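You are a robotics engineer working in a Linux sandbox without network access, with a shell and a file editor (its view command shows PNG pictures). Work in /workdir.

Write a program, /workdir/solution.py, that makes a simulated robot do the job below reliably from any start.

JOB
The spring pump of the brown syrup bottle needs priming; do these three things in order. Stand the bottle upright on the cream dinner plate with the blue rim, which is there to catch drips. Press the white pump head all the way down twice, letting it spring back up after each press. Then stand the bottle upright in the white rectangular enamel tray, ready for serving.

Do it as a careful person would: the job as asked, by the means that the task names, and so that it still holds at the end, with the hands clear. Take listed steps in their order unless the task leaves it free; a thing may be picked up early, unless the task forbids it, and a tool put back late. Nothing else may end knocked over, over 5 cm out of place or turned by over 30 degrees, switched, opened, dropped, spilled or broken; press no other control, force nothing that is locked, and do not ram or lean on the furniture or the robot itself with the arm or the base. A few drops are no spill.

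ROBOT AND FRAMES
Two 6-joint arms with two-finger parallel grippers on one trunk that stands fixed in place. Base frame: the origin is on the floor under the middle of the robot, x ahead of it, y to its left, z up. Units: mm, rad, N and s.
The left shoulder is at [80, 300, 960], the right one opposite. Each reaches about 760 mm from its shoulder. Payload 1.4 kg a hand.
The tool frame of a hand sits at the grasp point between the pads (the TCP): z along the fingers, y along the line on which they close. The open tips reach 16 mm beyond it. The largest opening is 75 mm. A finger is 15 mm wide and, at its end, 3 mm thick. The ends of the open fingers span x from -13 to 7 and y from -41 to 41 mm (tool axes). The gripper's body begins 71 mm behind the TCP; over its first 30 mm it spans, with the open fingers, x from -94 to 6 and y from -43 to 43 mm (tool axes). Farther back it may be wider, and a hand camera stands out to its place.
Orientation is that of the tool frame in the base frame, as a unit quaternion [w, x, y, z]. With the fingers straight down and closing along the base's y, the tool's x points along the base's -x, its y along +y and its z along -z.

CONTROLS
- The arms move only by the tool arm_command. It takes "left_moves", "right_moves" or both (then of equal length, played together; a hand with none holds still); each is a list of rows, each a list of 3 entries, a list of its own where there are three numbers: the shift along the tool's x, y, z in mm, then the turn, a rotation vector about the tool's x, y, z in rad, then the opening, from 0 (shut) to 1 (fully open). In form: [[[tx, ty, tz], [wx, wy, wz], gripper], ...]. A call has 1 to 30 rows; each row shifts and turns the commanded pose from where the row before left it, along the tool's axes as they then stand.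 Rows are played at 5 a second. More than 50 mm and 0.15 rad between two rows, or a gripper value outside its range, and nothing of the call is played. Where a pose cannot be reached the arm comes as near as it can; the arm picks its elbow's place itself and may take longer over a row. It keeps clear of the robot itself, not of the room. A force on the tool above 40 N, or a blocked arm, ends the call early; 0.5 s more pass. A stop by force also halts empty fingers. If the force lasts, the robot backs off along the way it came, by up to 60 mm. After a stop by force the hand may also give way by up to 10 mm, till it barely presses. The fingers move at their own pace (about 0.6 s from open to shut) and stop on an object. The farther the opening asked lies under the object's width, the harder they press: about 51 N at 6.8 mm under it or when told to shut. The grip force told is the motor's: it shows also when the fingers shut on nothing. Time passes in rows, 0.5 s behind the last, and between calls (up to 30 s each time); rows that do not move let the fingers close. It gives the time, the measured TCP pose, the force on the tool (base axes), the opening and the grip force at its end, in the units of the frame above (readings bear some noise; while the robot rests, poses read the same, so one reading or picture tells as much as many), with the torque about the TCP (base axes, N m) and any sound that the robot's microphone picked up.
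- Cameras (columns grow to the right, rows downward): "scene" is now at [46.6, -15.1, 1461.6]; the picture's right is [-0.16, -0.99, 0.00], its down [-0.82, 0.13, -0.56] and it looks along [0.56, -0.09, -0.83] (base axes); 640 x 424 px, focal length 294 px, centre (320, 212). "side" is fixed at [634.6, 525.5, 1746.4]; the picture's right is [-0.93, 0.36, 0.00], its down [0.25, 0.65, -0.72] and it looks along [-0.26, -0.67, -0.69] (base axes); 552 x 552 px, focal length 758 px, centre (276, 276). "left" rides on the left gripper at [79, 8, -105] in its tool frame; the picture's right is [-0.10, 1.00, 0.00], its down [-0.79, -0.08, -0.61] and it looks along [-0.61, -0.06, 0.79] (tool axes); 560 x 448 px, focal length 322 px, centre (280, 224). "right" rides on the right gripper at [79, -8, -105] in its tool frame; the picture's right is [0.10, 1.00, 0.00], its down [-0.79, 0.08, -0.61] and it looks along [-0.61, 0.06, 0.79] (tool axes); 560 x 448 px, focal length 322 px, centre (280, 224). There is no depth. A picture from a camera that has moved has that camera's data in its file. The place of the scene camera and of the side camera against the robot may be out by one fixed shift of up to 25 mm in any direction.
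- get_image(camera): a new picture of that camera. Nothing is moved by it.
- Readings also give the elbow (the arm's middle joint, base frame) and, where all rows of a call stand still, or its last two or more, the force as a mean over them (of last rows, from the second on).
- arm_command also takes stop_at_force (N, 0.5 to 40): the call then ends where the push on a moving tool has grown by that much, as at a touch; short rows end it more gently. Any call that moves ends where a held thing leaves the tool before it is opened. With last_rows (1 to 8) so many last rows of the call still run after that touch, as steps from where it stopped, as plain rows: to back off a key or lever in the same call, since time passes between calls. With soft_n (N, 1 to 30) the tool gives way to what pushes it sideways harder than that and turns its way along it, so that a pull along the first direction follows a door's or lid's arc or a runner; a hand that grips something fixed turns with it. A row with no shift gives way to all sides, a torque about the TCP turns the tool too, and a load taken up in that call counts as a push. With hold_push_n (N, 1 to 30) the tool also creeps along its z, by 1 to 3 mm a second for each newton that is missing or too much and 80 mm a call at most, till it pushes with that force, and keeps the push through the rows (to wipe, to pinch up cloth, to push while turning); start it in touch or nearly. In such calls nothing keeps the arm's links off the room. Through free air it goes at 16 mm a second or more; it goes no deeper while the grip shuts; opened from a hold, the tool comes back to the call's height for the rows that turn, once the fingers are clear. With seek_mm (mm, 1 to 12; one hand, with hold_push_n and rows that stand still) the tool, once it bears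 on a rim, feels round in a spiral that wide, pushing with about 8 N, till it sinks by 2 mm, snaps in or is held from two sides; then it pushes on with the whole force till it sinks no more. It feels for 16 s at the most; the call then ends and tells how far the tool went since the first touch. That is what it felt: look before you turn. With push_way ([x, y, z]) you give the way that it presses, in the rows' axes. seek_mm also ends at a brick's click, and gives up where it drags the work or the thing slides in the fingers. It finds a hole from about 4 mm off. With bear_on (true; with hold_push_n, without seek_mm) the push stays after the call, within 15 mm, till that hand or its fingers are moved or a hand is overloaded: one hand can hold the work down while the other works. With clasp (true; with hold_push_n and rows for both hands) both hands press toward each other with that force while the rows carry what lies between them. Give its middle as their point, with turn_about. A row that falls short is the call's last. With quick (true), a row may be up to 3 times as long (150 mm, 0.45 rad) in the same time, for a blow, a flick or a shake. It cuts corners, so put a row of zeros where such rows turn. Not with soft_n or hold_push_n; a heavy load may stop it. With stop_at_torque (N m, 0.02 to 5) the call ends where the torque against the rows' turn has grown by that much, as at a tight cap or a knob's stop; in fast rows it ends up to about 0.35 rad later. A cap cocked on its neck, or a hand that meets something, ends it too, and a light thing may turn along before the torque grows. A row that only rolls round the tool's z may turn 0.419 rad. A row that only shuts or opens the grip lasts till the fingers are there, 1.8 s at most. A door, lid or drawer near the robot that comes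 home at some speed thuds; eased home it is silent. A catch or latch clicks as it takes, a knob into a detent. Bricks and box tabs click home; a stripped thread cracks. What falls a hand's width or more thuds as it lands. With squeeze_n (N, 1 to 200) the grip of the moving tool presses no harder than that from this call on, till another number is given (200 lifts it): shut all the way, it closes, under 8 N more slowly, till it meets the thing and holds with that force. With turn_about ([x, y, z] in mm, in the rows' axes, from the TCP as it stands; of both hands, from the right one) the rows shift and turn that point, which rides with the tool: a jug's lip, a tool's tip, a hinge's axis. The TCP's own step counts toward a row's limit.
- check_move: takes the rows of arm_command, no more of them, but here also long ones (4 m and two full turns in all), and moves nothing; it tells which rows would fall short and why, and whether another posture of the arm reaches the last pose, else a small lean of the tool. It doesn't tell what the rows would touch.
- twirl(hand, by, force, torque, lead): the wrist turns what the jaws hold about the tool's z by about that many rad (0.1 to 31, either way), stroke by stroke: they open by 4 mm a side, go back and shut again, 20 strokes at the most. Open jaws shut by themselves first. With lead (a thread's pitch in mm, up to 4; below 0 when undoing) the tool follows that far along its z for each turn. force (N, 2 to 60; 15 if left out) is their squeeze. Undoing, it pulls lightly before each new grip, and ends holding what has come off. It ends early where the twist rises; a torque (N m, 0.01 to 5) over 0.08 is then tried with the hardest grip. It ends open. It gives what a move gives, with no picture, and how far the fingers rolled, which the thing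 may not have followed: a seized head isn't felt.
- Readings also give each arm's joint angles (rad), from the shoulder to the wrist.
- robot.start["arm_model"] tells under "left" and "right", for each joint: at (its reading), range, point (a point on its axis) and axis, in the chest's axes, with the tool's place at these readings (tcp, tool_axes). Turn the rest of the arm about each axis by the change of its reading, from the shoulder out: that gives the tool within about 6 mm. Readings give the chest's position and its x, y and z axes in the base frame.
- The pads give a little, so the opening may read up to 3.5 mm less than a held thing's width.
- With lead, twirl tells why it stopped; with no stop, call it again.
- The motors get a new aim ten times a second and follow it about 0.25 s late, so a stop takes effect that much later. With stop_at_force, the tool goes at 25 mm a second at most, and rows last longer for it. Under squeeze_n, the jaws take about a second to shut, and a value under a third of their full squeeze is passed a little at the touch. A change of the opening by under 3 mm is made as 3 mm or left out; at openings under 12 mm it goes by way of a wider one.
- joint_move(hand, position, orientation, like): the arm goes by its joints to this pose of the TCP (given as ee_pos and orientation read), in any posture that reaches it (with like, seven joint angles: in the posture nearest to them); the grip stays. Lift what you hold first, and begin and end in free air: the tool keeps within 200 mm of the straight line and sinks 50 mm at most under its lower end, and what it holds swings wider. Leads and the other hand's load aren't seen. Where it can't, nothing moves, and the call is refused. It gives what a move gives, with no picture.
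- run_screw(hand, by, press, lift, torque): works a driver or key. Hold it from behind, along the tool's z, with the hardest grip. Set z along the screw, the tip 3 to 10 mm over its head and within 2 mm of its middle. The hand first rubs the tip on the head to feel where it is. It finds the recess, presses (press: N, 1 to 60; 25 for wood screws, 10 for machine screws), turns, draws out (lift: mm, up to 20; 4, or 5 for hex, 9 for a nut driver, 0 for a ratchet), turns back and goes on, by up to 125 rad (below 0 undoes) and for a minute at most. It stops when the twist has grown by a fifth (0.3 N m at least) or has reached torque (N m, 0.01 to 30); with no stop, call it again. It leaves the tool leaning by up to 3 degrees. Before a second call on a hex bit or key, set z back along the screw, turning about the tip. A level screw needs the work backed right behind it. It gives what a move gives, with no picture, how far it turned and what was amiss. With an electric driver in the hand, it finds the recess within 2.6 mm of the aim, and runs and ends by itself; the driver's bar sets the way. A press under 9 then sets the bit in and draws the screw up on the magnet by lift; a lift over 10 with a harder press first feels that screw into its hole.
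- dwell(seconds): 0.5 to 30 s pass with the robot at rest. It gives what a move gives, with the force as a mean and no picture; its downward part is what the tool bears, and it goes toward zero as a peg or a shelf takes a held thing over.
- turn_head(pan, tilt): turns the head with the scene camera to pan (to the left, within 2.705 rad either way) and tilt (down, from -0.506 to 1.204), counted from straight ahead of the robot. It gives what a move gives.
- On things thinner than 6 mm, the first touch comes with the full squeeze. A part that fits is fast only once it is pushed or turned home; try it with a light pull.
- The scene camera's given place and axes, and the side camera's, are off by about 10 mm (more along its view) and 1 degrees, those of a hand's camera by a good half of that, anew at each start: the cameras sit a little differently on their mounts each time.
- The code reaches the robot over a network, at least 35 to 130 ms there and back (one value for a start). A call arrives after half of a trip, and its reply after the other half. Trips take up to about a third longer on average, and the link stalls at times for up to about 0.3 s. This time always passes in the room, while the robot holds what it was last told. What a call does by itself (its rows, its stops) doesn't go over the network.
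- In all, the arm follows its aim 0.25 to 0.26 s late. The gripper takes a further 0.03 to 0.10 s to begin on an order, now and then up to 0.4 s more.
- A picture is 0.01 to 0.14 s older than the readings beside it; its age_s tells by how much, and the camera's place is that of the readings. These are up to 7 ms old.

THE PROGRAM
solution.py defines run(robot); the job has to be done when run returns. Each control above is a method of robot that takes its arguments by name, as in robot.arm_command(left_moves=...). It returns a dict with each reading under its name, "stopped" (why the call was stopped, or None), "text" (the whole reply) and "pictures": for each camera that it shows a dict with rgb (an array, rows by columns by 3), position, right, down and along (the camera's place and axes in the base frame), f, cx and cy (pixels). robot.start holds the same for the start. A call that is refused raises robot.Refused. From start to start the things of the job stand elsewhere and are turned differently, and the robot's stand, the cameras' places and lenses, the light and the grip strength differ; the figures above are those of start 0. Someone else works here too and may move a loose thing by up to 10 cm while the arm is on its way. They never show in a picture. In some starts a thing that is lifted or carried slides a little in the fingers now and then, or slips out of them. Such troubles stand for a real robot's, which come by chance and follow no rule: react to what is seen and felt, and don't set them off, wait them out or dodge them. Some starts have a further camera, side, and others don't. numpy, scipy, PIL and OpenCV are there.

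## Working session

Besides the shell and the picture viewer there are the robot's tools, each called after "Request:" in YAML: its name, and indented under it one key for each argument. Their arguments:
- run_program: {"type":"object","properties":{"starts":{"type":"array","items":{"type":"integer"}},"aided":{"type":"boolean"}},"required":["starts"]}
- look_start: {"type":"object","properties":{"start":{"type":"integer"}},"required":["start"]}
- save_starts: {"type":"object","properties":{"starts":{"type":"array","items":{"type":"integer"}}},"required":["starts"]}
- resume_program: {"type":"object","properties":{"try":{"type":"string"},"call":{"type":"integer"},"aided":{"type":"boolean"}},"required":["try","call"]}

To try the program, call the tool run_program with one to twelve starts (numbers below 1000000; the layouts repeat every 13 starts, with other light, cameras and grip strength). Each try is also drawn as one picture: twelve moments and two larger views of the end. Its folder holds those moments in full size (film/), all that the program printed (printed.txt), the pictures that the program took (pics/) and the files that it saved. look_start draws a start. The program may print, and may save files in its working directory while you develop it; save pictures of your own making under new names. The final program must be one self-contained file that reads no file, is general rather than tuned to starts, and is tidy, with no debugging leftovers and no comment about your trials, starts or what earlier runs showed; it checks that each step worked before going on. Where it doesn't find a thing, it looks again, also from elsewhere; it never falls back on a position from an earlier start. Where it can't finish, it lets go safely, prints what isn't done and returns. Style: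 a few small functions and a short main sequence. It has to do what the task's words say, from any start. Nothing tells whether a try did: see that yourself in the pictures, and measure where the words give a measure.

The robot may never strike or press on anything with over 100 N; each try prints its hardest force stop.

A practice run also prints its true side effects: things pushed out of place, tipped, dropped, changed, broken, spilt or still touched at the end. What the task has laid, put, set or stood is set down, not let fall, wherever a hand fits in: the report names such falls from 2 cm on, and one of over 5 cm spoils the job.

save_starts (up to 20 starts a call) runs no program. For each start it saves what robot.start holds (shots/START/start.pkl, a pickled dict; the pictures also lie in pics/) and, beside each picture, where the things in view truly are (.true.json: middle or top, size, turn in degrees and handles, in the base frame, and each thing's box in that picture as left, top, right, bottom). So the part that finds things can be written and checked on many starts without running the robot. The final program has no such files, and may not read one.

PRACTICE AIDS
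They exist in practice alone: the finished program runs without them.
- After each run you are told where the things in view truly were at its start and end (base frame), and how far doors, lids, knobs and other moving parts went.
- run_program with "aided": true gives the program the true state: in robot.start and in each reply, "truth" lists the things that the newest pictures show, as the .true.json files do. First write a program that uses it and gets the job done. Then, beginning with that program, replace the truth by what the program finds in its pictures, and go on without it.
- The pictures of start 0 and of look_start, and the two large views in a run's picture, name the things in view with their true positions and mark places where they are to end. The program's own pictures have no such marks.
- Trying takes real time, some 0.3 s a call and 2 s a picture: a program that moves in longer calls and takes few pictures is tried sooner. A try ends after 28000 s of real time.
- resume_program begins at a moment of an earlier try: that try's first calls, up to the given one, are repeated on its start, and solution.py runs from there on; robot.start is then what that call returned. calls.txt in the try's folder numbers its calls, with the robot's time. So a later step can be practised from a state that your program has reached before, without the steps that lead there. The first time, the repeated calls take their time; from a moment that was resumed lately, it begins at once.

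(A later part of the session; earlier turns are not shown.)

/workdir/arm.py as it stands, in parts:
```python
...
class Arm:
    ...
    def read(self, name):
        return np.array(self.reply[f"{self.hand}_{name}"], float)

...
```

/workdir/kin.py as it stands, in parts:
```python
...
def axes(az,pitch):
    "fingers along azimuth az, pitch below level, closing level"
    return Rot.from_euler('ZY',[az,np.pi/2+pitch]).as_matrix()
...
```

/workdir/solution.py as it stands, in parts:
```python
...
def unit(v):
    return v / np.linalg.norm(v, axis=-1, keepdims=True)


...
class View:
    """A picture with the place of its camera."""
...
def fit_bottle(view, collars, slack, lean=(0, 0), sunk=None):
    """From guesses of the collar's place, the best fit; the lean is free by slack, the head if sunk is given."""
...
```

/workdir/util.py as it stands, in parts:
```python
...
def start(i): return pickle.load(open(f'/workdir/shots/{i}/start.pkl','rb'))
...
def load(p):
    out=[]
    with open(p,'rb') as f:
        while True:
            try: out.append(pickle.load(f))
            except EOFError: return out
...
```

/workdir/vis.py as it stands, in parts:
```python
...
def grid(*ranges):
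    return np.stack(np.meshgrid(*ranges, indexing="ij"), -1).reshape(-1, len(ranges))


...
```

View /workdir/runs/025_start102/film.png

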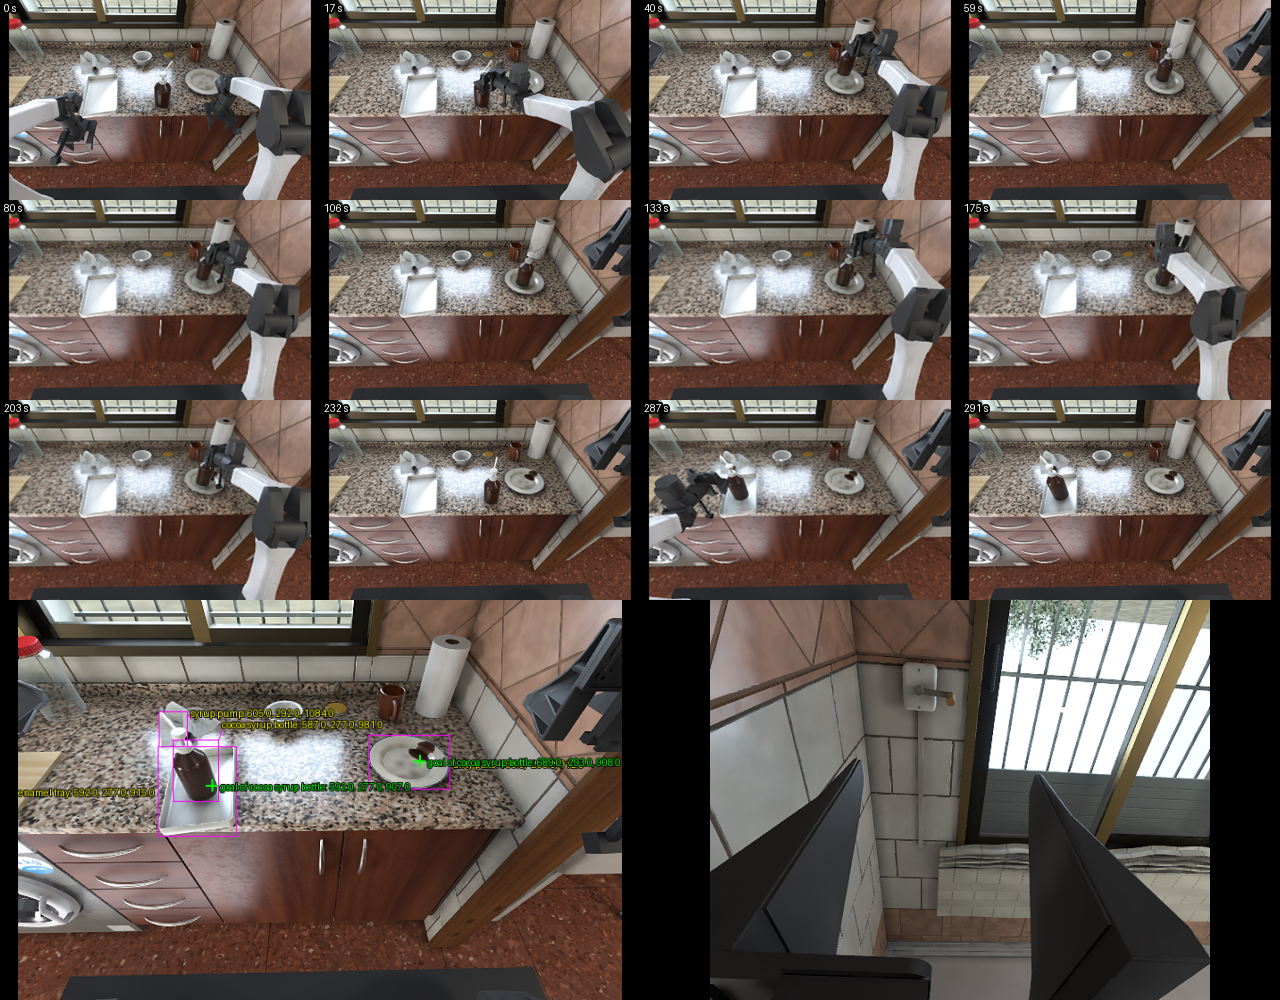

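```bash
cd /workdir && cat runs/025_start102/pics/$(ls runs/025_start102/pics | grep right.json | sed -n 20p); echo; python3 - <<'E'
import json,glob,os,numpy as np
d='runs/025_start102'
for f in sorted(glob.glob(d+'/pics/*.json')):
    j=json.load(open(f)); print(os.path.basename(f)[:-5], np.round(j['position']).astype(int), end=' | ')
E
echo; sed -n 125,250p runs/025_start102/calls.txt | awk '{printf "%s:%s ", $1, substr($4,1,1)}'
```

```text
{"position": [560.3, -348.6, 1063.7], "right": [-0.4453, 0.894, -0.0502], "down": [-0.2928, -0.0924, 0.9517], "along": [0.8462, 0.4385, 0.3028], "f": 322.3, "cx": 280.0, "cy": 224.0, "age_s": 0.014}
000_left [226 310 991] | 000_right [ 318 -311  989] | 000_scene [  59    0 1474] | 000_side [  47  685 2048] | 004_scene [  59    0 1474] | 005_right [ 213 -309 1250] | 007_right [ 337 -240 1107] | 011_right [ 337 -240 1020] | 014_right [ 370 -225  988] | 018_right [ 425 -177  974] | 020_right [ 450 -149  967] | 022_right [ 473 -127  975] | 023_scene [  59    0 1474] | 049_scene [  59    0 1474] | 052_scene [  59    0 1474] | 056_scene [  59    0 1474] | 080_scene [  59    0 1474] | 085_right [ 428 -394 1020] | 088_right [ 492 -385  981] | 092_right [ 567 -357  969] | 094_right [ 604 -343  980] | 096_right [ 623 -334  975] | 114_scene [  59    0 1474] | 139_scene [  59    0 1474] | 140_scene [  59    0 1474] | 144_right [ 406 -424 1018] | 149_right [ 458 -400 1058] | 152_right [ 511 -376 1065] | 155_right [ 563 -349 1070] | 158_right [ 558 -348 1067] | 160_right [ 558 -348 1066] | 162_right [ 560 -349 1064] | 164_right [ 560 -347 1061] | 166_right [ 560 -347 1057] | 168_right [ 558 -347 1054] | 170_right [ 558 -346 1050] | 173_right [ 556 -346 1046] | 175_right [ 556 -347 1042] | 177_right [ 557 -347 1037] | 190_scene [  59    0 1474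] | 194_right [ 421 -106 1023] | 200_right [ 460 -149 1090] | 203_right [ 522 -185 1063] | 206_right [ 574 -218 1052] | 208_right [ 571 -219 1049] | 211_right [ 572 -219 1048] | 213_right [ 572 -217 1046] | 215_right [ 569 -217 1044] | 217_right [ 569 -217 1041] | 219_right [ 568 -216 1037] | 221_right [ 566 -217 1034] | 223_right [ 564 -215 1032] | 225_right [ 564 -215 1027] | 227_right [ 563 -215 1023] | 230_right [ 564 -215 1019] | 237_right [ 574 -218 1052] | 248_scene [  59    0 1474] | 249_scene [  59    0 1474] | 253_right [ 374 -348 1023] | 256_right [ 433 -339 1010] | 260_right [ 504 -327  991] | 263_right [ 550 -316  994] | 265_right [ 572 -311  990] | 288_scene [  59    0 1474] | 291_scene [  59    0 1474] | 312_scene [  59    0 1474] | 313_left [ 214  309 1251] | 315_left [ 470  246 1101] | 318_left [ 472  245 1015] | 322_left [476 128 959] | 325_left [512  71 956] | 329_left [530  32 970] | 331_left [539   9 969] | 332_scene [  59    0 1474] | 360_scene [  59    0 1474] | 363_scene [  59    0 1474] | 385_scene [  59    0 1474] | 
125:g 126:j 127:j 128:j 129:g 130:a 131:j 132:j 133:g 134:j 135:j 136:g 137:j 138:j 139:g 140:j 141:g 142:j 143:g 144:j 145:g 146:j 147:g 148:j 149:g 150:j 151:g 152:j 153:g 154:j 155:g 156:j 157:g 158:j 159:g 160:j 161:j 162:a 163:a 164:j 165:j 166:j 167:j 168:j 169:j 170:g 171:j 172:j 173:j 174:g 175:a 176:j 177:j 178:j 179:g 180:j 181:j 182:g 183:j 184:j 185:g 186:j 187:g 188:j 189:g 190:j 191:g 192:j 193:g 194:j 195:g 196:j 197:g 198:j 199:g 200:j 201:g 202:j 203:g 204:j 205:g 206:j 207:g 208:j 209:j 210:j 211:j 212:j 213:j 214:g 215:j 216:a 217:a 218:j 219:j 220:j 221:j 222:j 223:j 224:g 225:g 226:j 227:j 228:j 229:g 230:j 231:j 232:g 233:j 234:j 235:g 236:j 237:j 238:g 239:j 240:g 241:a 242:j 243:j 244:j 245:j 246:j 247:j 248:j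 249:j 250:j 
```

```bash
cd /workdir && cat > t_strokes.py <<'E'
"""Montage of the hand camera's pictures at the top and the bottom of each press, and just after it."""
import sys,json,glob,os,numpy as np,cv2
rows=[]
for d in sys.argv[2:]:
    fs=[f for f in sorted(glob.glob(d+'/pics/*.json'),key=lambda f:int(os.path.basename(f).split('_')[0])) if 'side' not in f]
    P=[np.array(json.load(open(f))['position']) for f in fs]
    runs,cur=[],[0]
    for i in range(1,len(fs)):
        step=P[i]-P[i-1]
        if 'scene' not in fs[i] and np.linalg.norm(step[:2])<9 and -12<step[2]<2.5: cur.append(i)
        else: runs.append(cur); cur=[i]
    runs=[r for r in runs+[cur] if len(r)>=6 and P[r[0]][2]-P[r[-1]][2]>12]
    print(d,[(len(r),round(P[r[0]][2]-P[r[-1]][2])) for r in runs])
    tiles=[]
    for r in runs:
        nxt=next(i for i in range(r[-1]+1,len(fs)) if 'scene' not in fs[i])
        for i,tag in ((r[0],'top'),(r[-1],'bottom'),(nxt,'after' if nxt==r[-1]+1 else 'later')):
            im=cv2.imread(fs[i][:-4]+'png'); h,w=im.shape[:2]
            c=im[int(h*.30):int(h*.90),int(w*.25):int(w*.75)]
            c=(255*(c/255.)**0.7).astype(np.uint8)
            c=cv2.resize(c,(210,200),interpolation=cv2.INTER_AREA)
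            cv2.putText(c,'%s %s'%(d.split('start')[1],tag),(3,192),0,0.5,(0,255,255),1)
            tiles.append(c)
    rows.append(np.hstack(tiles))
W=max(r.shape[1] for r in rows)
cv2.imwrite(sys.argv[1],np.vstack([np.pad(r,((0,0),(0,W-r.shape[1]),(0,0))) for r in rows]))
E
python3 t_strokes.py m1.png runs/025_start10[0-5]; python3 t_strokes.py m2.png runs/025_start10[6-9] runs/025_start11[01]
```

```text
runs/025_start100 [(11, 28), (14, 28)]
runs/025_start101 [(10, 28), (12, 31)]
runs/025_start102 [(11, 33), (12, 33)]
runs/025_start103 [(11, 24), (13, 27)]
runs/025_start104 [(11, 28), (11, 24)]
runs/025_start105 [(10, 32), (11, 32)]
runs/025_start106 [(13, 35), (14, 34)]
runs/025_start107 [(12, 35), (12, 35)]
runs/025_start108 [(11, 29), (12, 29)]
runs/025_start109 [(12, 22), (12, 24)]
runs/025_start110 [(11, 33), (13, 34)]
runs/025_start111 [(12, 34), (14, 35)]
```

View /workdir/m1.png

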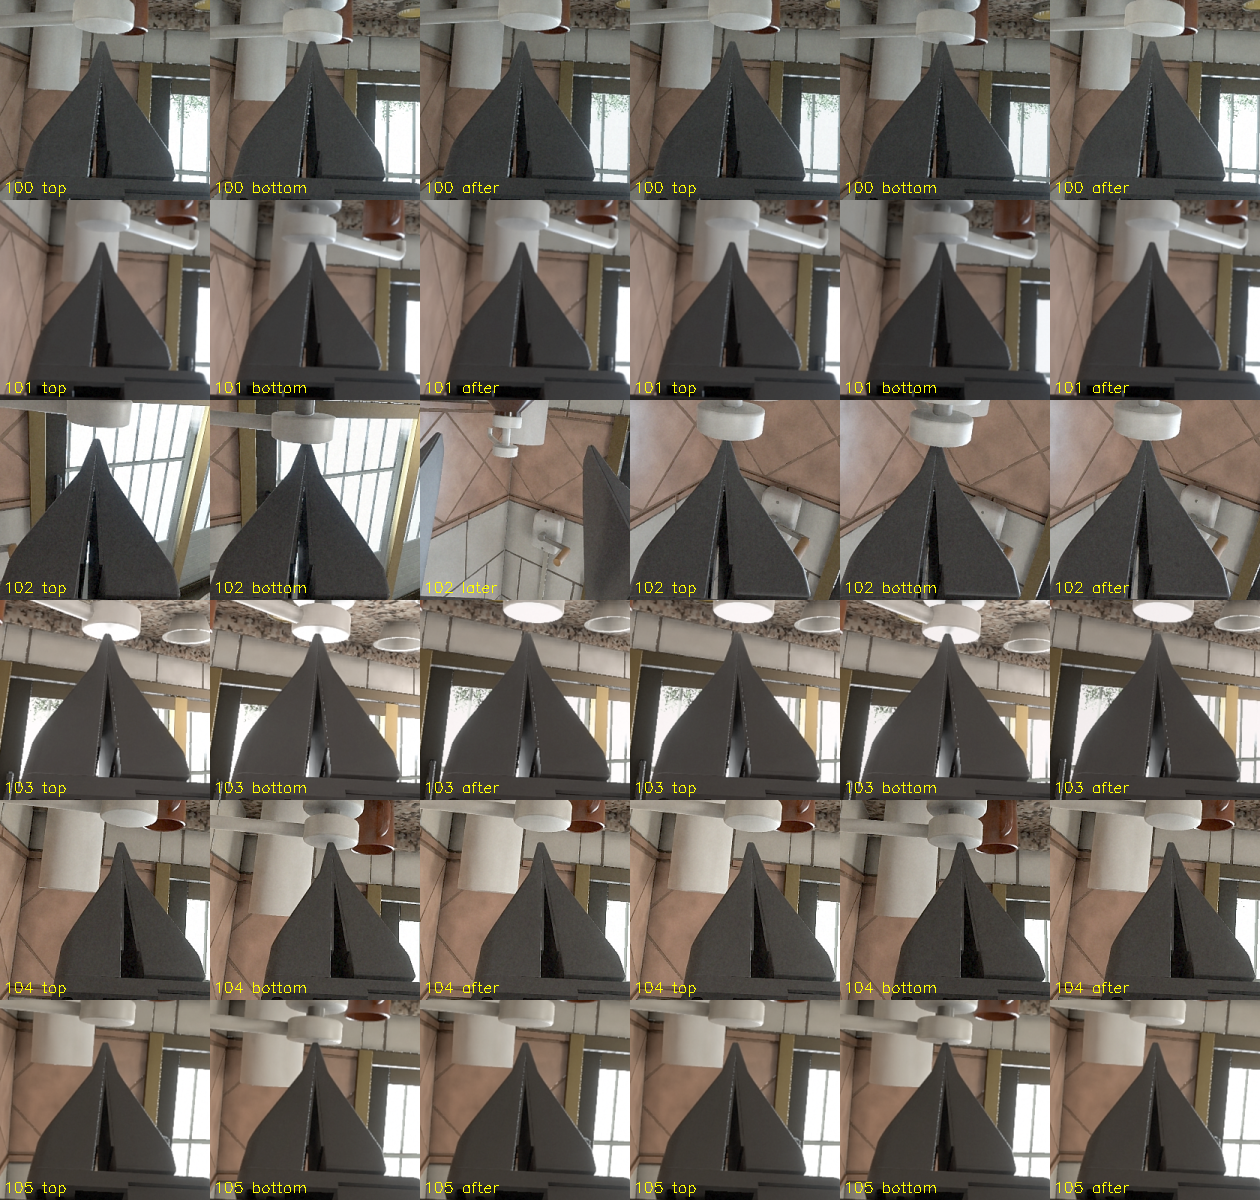

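```bash
cd /workdir && sed -i 's/c=im\[int(h\*.30):int(h\*.90),int(w\*.25):int(w\*.75)\]/c=im[int(h*.10):int(h*.50),int(w*.33):int(w*.67)][::-1,::-1]/; s/\*\*0.7)/**0.9)/' t_strokes.py && python3 t_strokes.py m1.png runs/025_start10[0-5] >/dev/null; python3 t_strokes.py m2.png runs/025_start10[6-9] runs/025_start11[01] >/dev/null
```

```text
(no output)
```

View /workdir/m1.png

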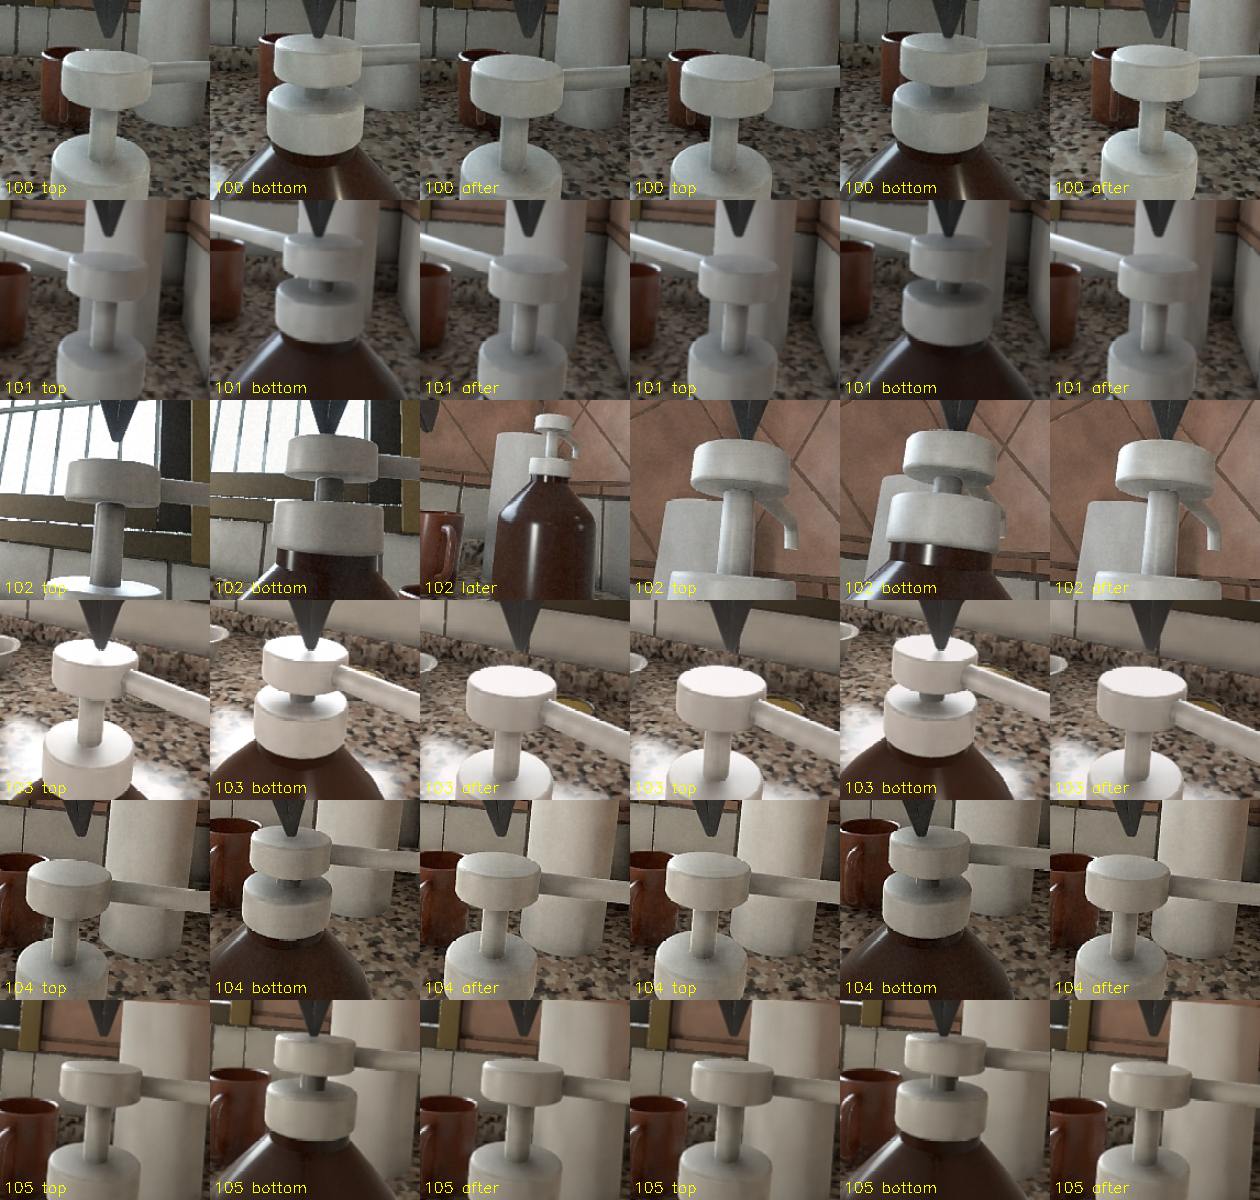

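View /workdir/m2.png

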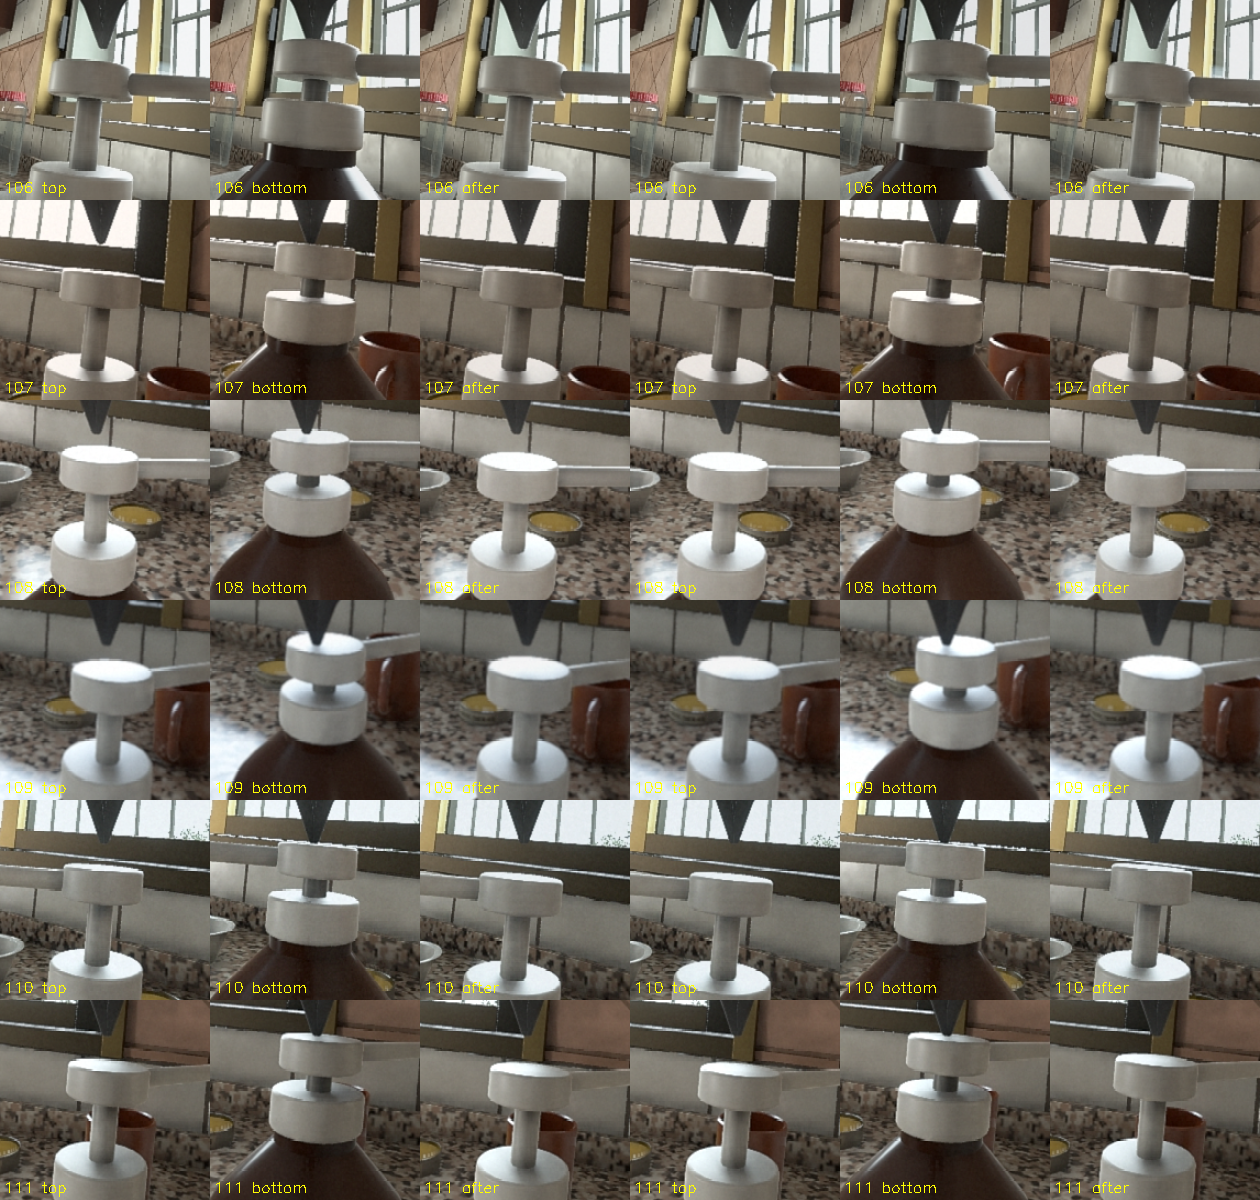

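```bash
cd /workdir && cat > t_verify.py <<'E'
"""For unaided runs: depth of each press as measured in the pictures, and the slides in the fingers."""
import sys,json,glob,os,numpy as np,cv2
import solution as S
def view(f):
    j=json.load(open(f)); j['rgb']=cv2.imread(f[:-4]+'png')[...,::-1]; return S.View(j)
def sunk(f,guess):
    v=view(f); best=None
    rays=[v.axes@np.array([(u-280)/v.f,(w-224)/v.f,1]) for u in (265,295) for w in (70,95,120)]
    collars=[v.place+S.unit(r)*d for r in rays for d in (135,)]
    fits=[S.fit_bottle(v,collars,0.06,(0,0),s) for s in (1.0,8.0,15.0)]
    b=max(fits,key=lambda x:x.support); b2=S.fit_bottle(v,[b.collar],0.06,b.lean,b.sunk)
    return b2.sunk,b2.support
for d in sys.argv[1:]:
    allf=[f for f in sorted(glob.glob(d+'/pics/*.json'),key=lambda f:int(os.path.basename(f).split('_')[0])) if not os.path.basename(f).startswith('000')]
    calls=[l.split()[3] for l in open(d+'/calls.txt') if l[0].isdigit()]
    it=iter(allf); seq=''
    ok=calls.count('get_image')==len(allf)
    for c in calls:
        seq+={'joint_move':'j','arm_command':'a','turn_head':'t'}.get(c) or ('S' if 'scene' in next(it) else 'h')
    import re
    holds=[m for m in re.findall(r'(?<=[hS])a([jhS]+)aa',seq) if 'S' in m and not re.match('j{1,4}h',m)]
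    fs=allf; P=[np.array(json.load(open(f))['position']) for f in fs]
    runs,cur=[],[0]
    for i in range(1,len(fs)):
        step=P[i]-P[i-1]
        if 'scene' not in fs[i] and np.linalg.norm(step[:2])<9 and -12<step[2]<2.5: cur.append(i)
        else: runs.append(cur); cur=[i]
    runs=[r for r in runs+[cur] if len(r)>=6 and P[r[0]][2]-P[r[-1]][2]>12]
    txt=[]
    for r in runs:
        a=sunk(fs[r[-1]],15); t='down %.1f (%.2f)'%a
        if 'scene' not in fs[r[-1]+1]: t+=' up %.1f (%.2f)'%sunk(fs[r[-1]+1],0)
        txt.append(t)
    print(d[5:],'' if ok else 'COUNT?','carries',len(holds),'slides',[h.count('h') for h in holds],'|',' ; '.join(txt),flush=True)
E
time python3 t_verify.py runs/025_start1*
```

```text
025_start100  carries 3 slides [0, 0, 0] | down 2.9 (0.46) up -0.3 (0.65) ; down 15.4 (0.63) up -0.1 (0.67)
025_start101  carries 4 slides [0, 0, 1, 1] | down 24.7 (0.45) up -0.1 (0.48) ; down 18.1 (0.43) up -0.8 (0.50)
025_start102  carries 4 slides [0, 0, 0, 0] | down 14.5 (0.62) ; down 14.7 (0.62) up -13.3 (0.60)
025_start103  carries 2 slides [0, 0] | down 15.6 (0.64) up 14.0 (0.49) ; down 15.8 (0.64) up -0.3 (0.67)
025_start104  carries 4 slides [0, 0, 0, 0] | down 14.7 (0.57) up -0.7 (0.58) ; down 14.2 (0.55) up -1.1 (0.55)
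025_start105  carries 5 slides [0, 0, 0, 0, 0] | down 14.5 (0.67) up -0.5 (0.61) ; down 14.6 (0.66) up -1.1 (0.60)
025_start106  carries 3 slides [0, 0, 0] | down 14.1 (0.62) up 24.4 (0.42) ; down -10.5 (0.48) up 22.7 (0.39)
025_start107  carries 2 slides [0, 0] | down 15.1 (0.69) up -0.6 (0.65) ; down 15.4 (0.71) up -10.5 (0.56)
025_start108  carries 3 slides [0, 0, 1] | down 15.2 (0.72) up 0.0 (0.71) ; down 15.0 (0.72) up 0.0 (0.71)
025_start109  carries 4 slides [1, 0, 0, 0] | down 15.8 (0.63) up 0.1 (0.69) ; down 15.3 (0.63) up 0.3 (0.68)
025_start110  carries 2 slides [0, 0] | down 15.4 (0.70) up 12.2 (0.51) ; down 15.5 (0.70) up -0.3 (0.66)
025_start111  carries 3 slides [0, 0, 0] | down 14.7 (0.71) up -0.6 (0.65) ; down 14.9 (0.70) up -0.5 (0.69)
real	1m7.904s
user	1m6.579s
sys	0m0.855s
```

```bash
cd /workdir && python3 - <<'E'
s=open('t_verify.py').read()
a=s.index('def sunk'); b=s.index('for d in sys.argv')
s=s[:a]+'''def sunk(f,guess):
    v=view(f); k=1 if 'right' in f else -1
    m=np.array([[0.10*k,1,0],[-0.79,0.08*k,-0.61],[-0.61,0.06*k,0.79]]).T
    axes=v.axes@m.T; tip=v.place-axes@[79,-8*k,-105]+axes@S.FINGERTIP
    collar=tip-(S.HEAD_TOP-S.GRIP-(16 if guess else -8))*S.UP
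    collars=[collar+o for o in S.grid([-9,0,9],[-9,0,9],[-8,0,8])]
    fits=sorted([S.fit_bottle(v,[c],0.08,(0,0),8.0) for c in collars],key=lambda x:-x.support)[:4]
    b=max([S.fit_bottle(v,[x.collar],0.08,x.lean,s) for x in fits for s in (1.0,8.0,15.0)],key=lambda x:x.support)
    return b.sunk,b.support
'''+s[b:]
open('t_verify.py','w').write(s)
E
(python3 t_verify.py runs/025_start10[0-5] > v1.txt &  python3 t_verify.py runs/025_start10[6-9] runs/025_start11[01] > v2.txt; wait); cat v1.txt v2.txt
```

```text
025_start100  carries 3 slides [0, 0, 0] | down 15.5 (0.63) up 0.0 (0.68) ; down 15.5 (0.66) up -0.2 (0.68)
025_start101  carries 4 slides [0, 0, 1, 1] | down 15.8 (0.51) up 0.6 (0.47) ; down 15.8 (0.51) up -1.1 (0.51)
025_start102  carries 4 slides [0, 0, 0, 0] | down 14.6 (0.62) ; down 14.7 (0.62) up -0.6 (0.64)
025_start103  carries 2 slides [0, 0] | down 16.0 (0.64) up -0.3 (0.66) ; down 15.8 (0.64) up 0.0 (0.67)
025_start104  carries 4 slides [0, 0, 0, 0] | down 14.7 (0.59) up -0.1 (0.57) ; down 14.3 (0.59) up -0.2 (0.54)
025_start105  carries 5 slides [0, 0, 0, 0, 0] | down 14.6 (0.67) up -0.6 (0.61) ; down 14.6 (0.66) up -0.7 (0.61)
025_start106  carries 3 slides [0, 0, 0] | down 14.3 (0.61) up 13.5 (0.60) ; down 13.4 (0.62) up 12.7 (0.58)
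025_start107  carries 2 slides [0, 0] | down 14.7 (0.70) up -1.1 (0.65) ; down 15.4 (0.73) up -0.6 (0.66)
025_start108  carries 3 slides [0, 0, 1] | down 15.1 (0.73) up 0.0 (0.71) ; down 15.0 (0.72) up 0.2 (0.71)
025_start109  carries 4 slides [1, 0, 0, 0] | down 15.9 (0.64) up 0.1 (0.69) ; down 14.7 (0.64) up 0.1 (0.69)
025_start110  carries 2 slides [0, 0] | down 15.6 (0.71) up -1.1 (0.65) ; down 15.5 (0.70) up -3.3 (0.66)
025_start111  carries 3 slides [0, 0, 0] | down 14.6 (0.71) up -0.5 (0.66) ; down 14.6 (0.70) up -0.4 (0.69)
```

```bash
cd /workdir && python3 - <<'E'
import json,glob,os,numpy as np,cv2,re
def pics(d): return [f for f in sorted(glob.glob(d+'/pics/*.png'),key=lambda f:int(os.path.basename(f).split('_')[0])) if not os.path.basename(f).startswith('000')]
d='runs/025_start106'; fs=pics(d); P=[np.array(json.load(open(f[:-3]+'json'))['position']) for f in fs]
runs,cur=[],[0]
for i in range(1,len(fs)):
    step=P[i]-P[i-1]
    if 'scene' not in fs[i] and np.linalg.norm(step[:2])<9 and -12<step[2]<2.5: cur.append(i)
    else: runs.append(cur); cur=[i]
runs=[r for r in runs+[cur] if len(r)>=6 and P[r[0]][2]-P[r[-1]][2]>12]
rows=[]
for r in runs:
    t=[]
    for i in r[-5:]+[r[-1]+1]:
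        im=cv2.imread(fs[i])[40:200,215:325][::-1,::-1]; im=cv2.resize(im,(210,305),interpolation=cv2.INTER_CUBIC)
        cv2.putText(im,'106 '+os.path.basename(fs[i])[:3],(3,298),0,0.5,(0,255,255),1); t.append(im)
    rows.append(np.hstack(t))
# slides
t=[]
for n in (101,108,109):
    d='runs/025_start%d'%n; fs=pics(d); it=iter(fs); seq=''; names=[]
    for c in [l.split()[3] for l in open(d+'/calls.txt') if l[0].isdigit()]:
        k={'joint_move':'j','arm_command':'a','turn_head':'t'}.get(c); f=None
        if not k: f=next(it); k='S' if 'scene' in f else 'h'
        seq+=k; names.append(f)
    for m in re.finditer(r'(?<=[hS])a([jhS]+)aa',seq):
        if 'S' in m[1] and not re.match('j{1,4}h',m[1]):
            for i in range(m.start(),m.end()):
                if seq[i]=='h':
                    im=cv2.resize(cv2.imread(names[i])[::-1,::-1],(315,252),interpolation=cv2.INTER_AREA); cv2.putText(im,'%d slide'%n,(3,245),0,0.5,(0,255,255),1); t.append(im)
rows.append(np.hstack(t))
cv2.imwrite('m1.png',np.vstack(rows))
rows=[]
for n in (100,101,104,108):
    d='runs/025_start%d'%n; fs=pics(d); sc=[i for i,f in enumerate(fs) if 'scene' in f]
    print(n,' '.join(os.path.basename(f)[:5] for f in fs[:26]))
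E
```

```text
100 004_s 005_r 007_r 011_r 014_r 018_r 030_s 035_r 039_r 043_r 045_r 047_r 049_r 081_s 084_s 107_s 108_s 112_r 117_r 120_r 124_r 126_r 128_r 130_r 132_r 134_r
101 004_s 005_r 007_r 011_r 016_r 021_r 024_r 027_r 029_r 031_r 033_r 035_r 047_s 048_l 051_l 054_l 056_l 060_l 063_l 065_l 088_s 111_s 115_r 119_r 121_r 123_r
104 004_s 005_l 007_l 011_l 016_l 019_l 031_s 036_l 039_l 043_l 045_l 047_l 049_l 077_s 100_s 101_r 103_r 107_r 112_r 115_r 118_r 121_r 145_s 148_s 170_s 174_r
108 004_s 005_r 007_r 011_r 015_r 016_r 028_s 033_r 036_r 040_r 042_r 044_r 045_s 072_s 075_s 078_s 101_s 106_r 110_r 114_r 116_r 118_r 134_s 137_s 159_s 160_s
```

View /workdir/m1.png

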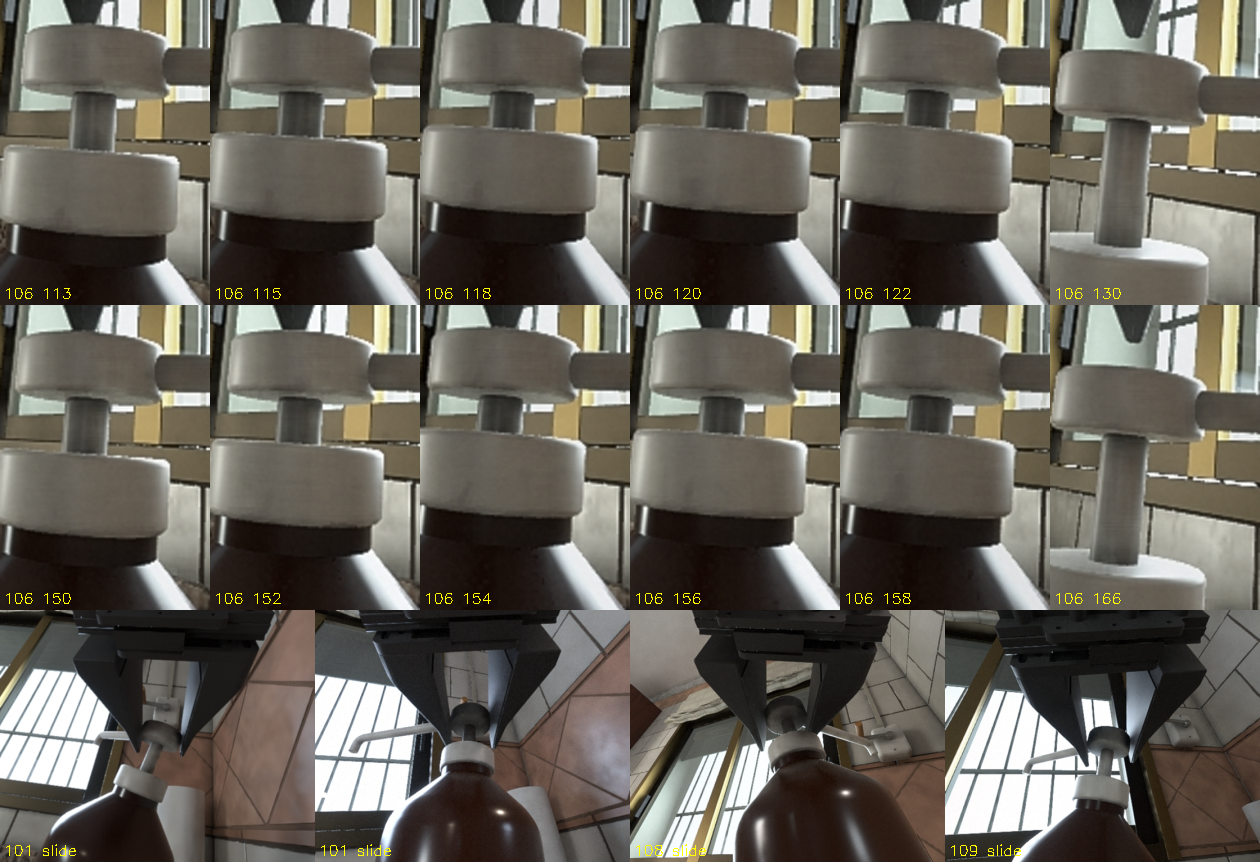

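```bash
cd /workdir && python3 - <<'E'
import glob,cv2,numpy as np
rows=[]
for n,a,h,b in ((100,4,18,30),(101,4,35,47),(104,4,19,31),(108,4,16,28)):
    t=[]
    for k in (a,h,b):
        f=[x for x in glob.glob('runs/025_start%d/pics/%03d_*.png'%(n,k))][0]; im=cv2.imread(f)
        im=im[60:290,110:530] if 'scene' in f else cv2.resize(im[::-1,::-1],(288,230),interpolation=cv2.INTER_AREA)
        im=np.ascontiguousarray(im); cv2.putText(im,'%d pic %d'%(n,k),(3,222),0,0.5,(0,255,255),1); t.append(im)
    rows.append(np.hstack(t))
cv2.imwrite('m1.png',np.vstack(rows))
E
```

```text
(no output)
```

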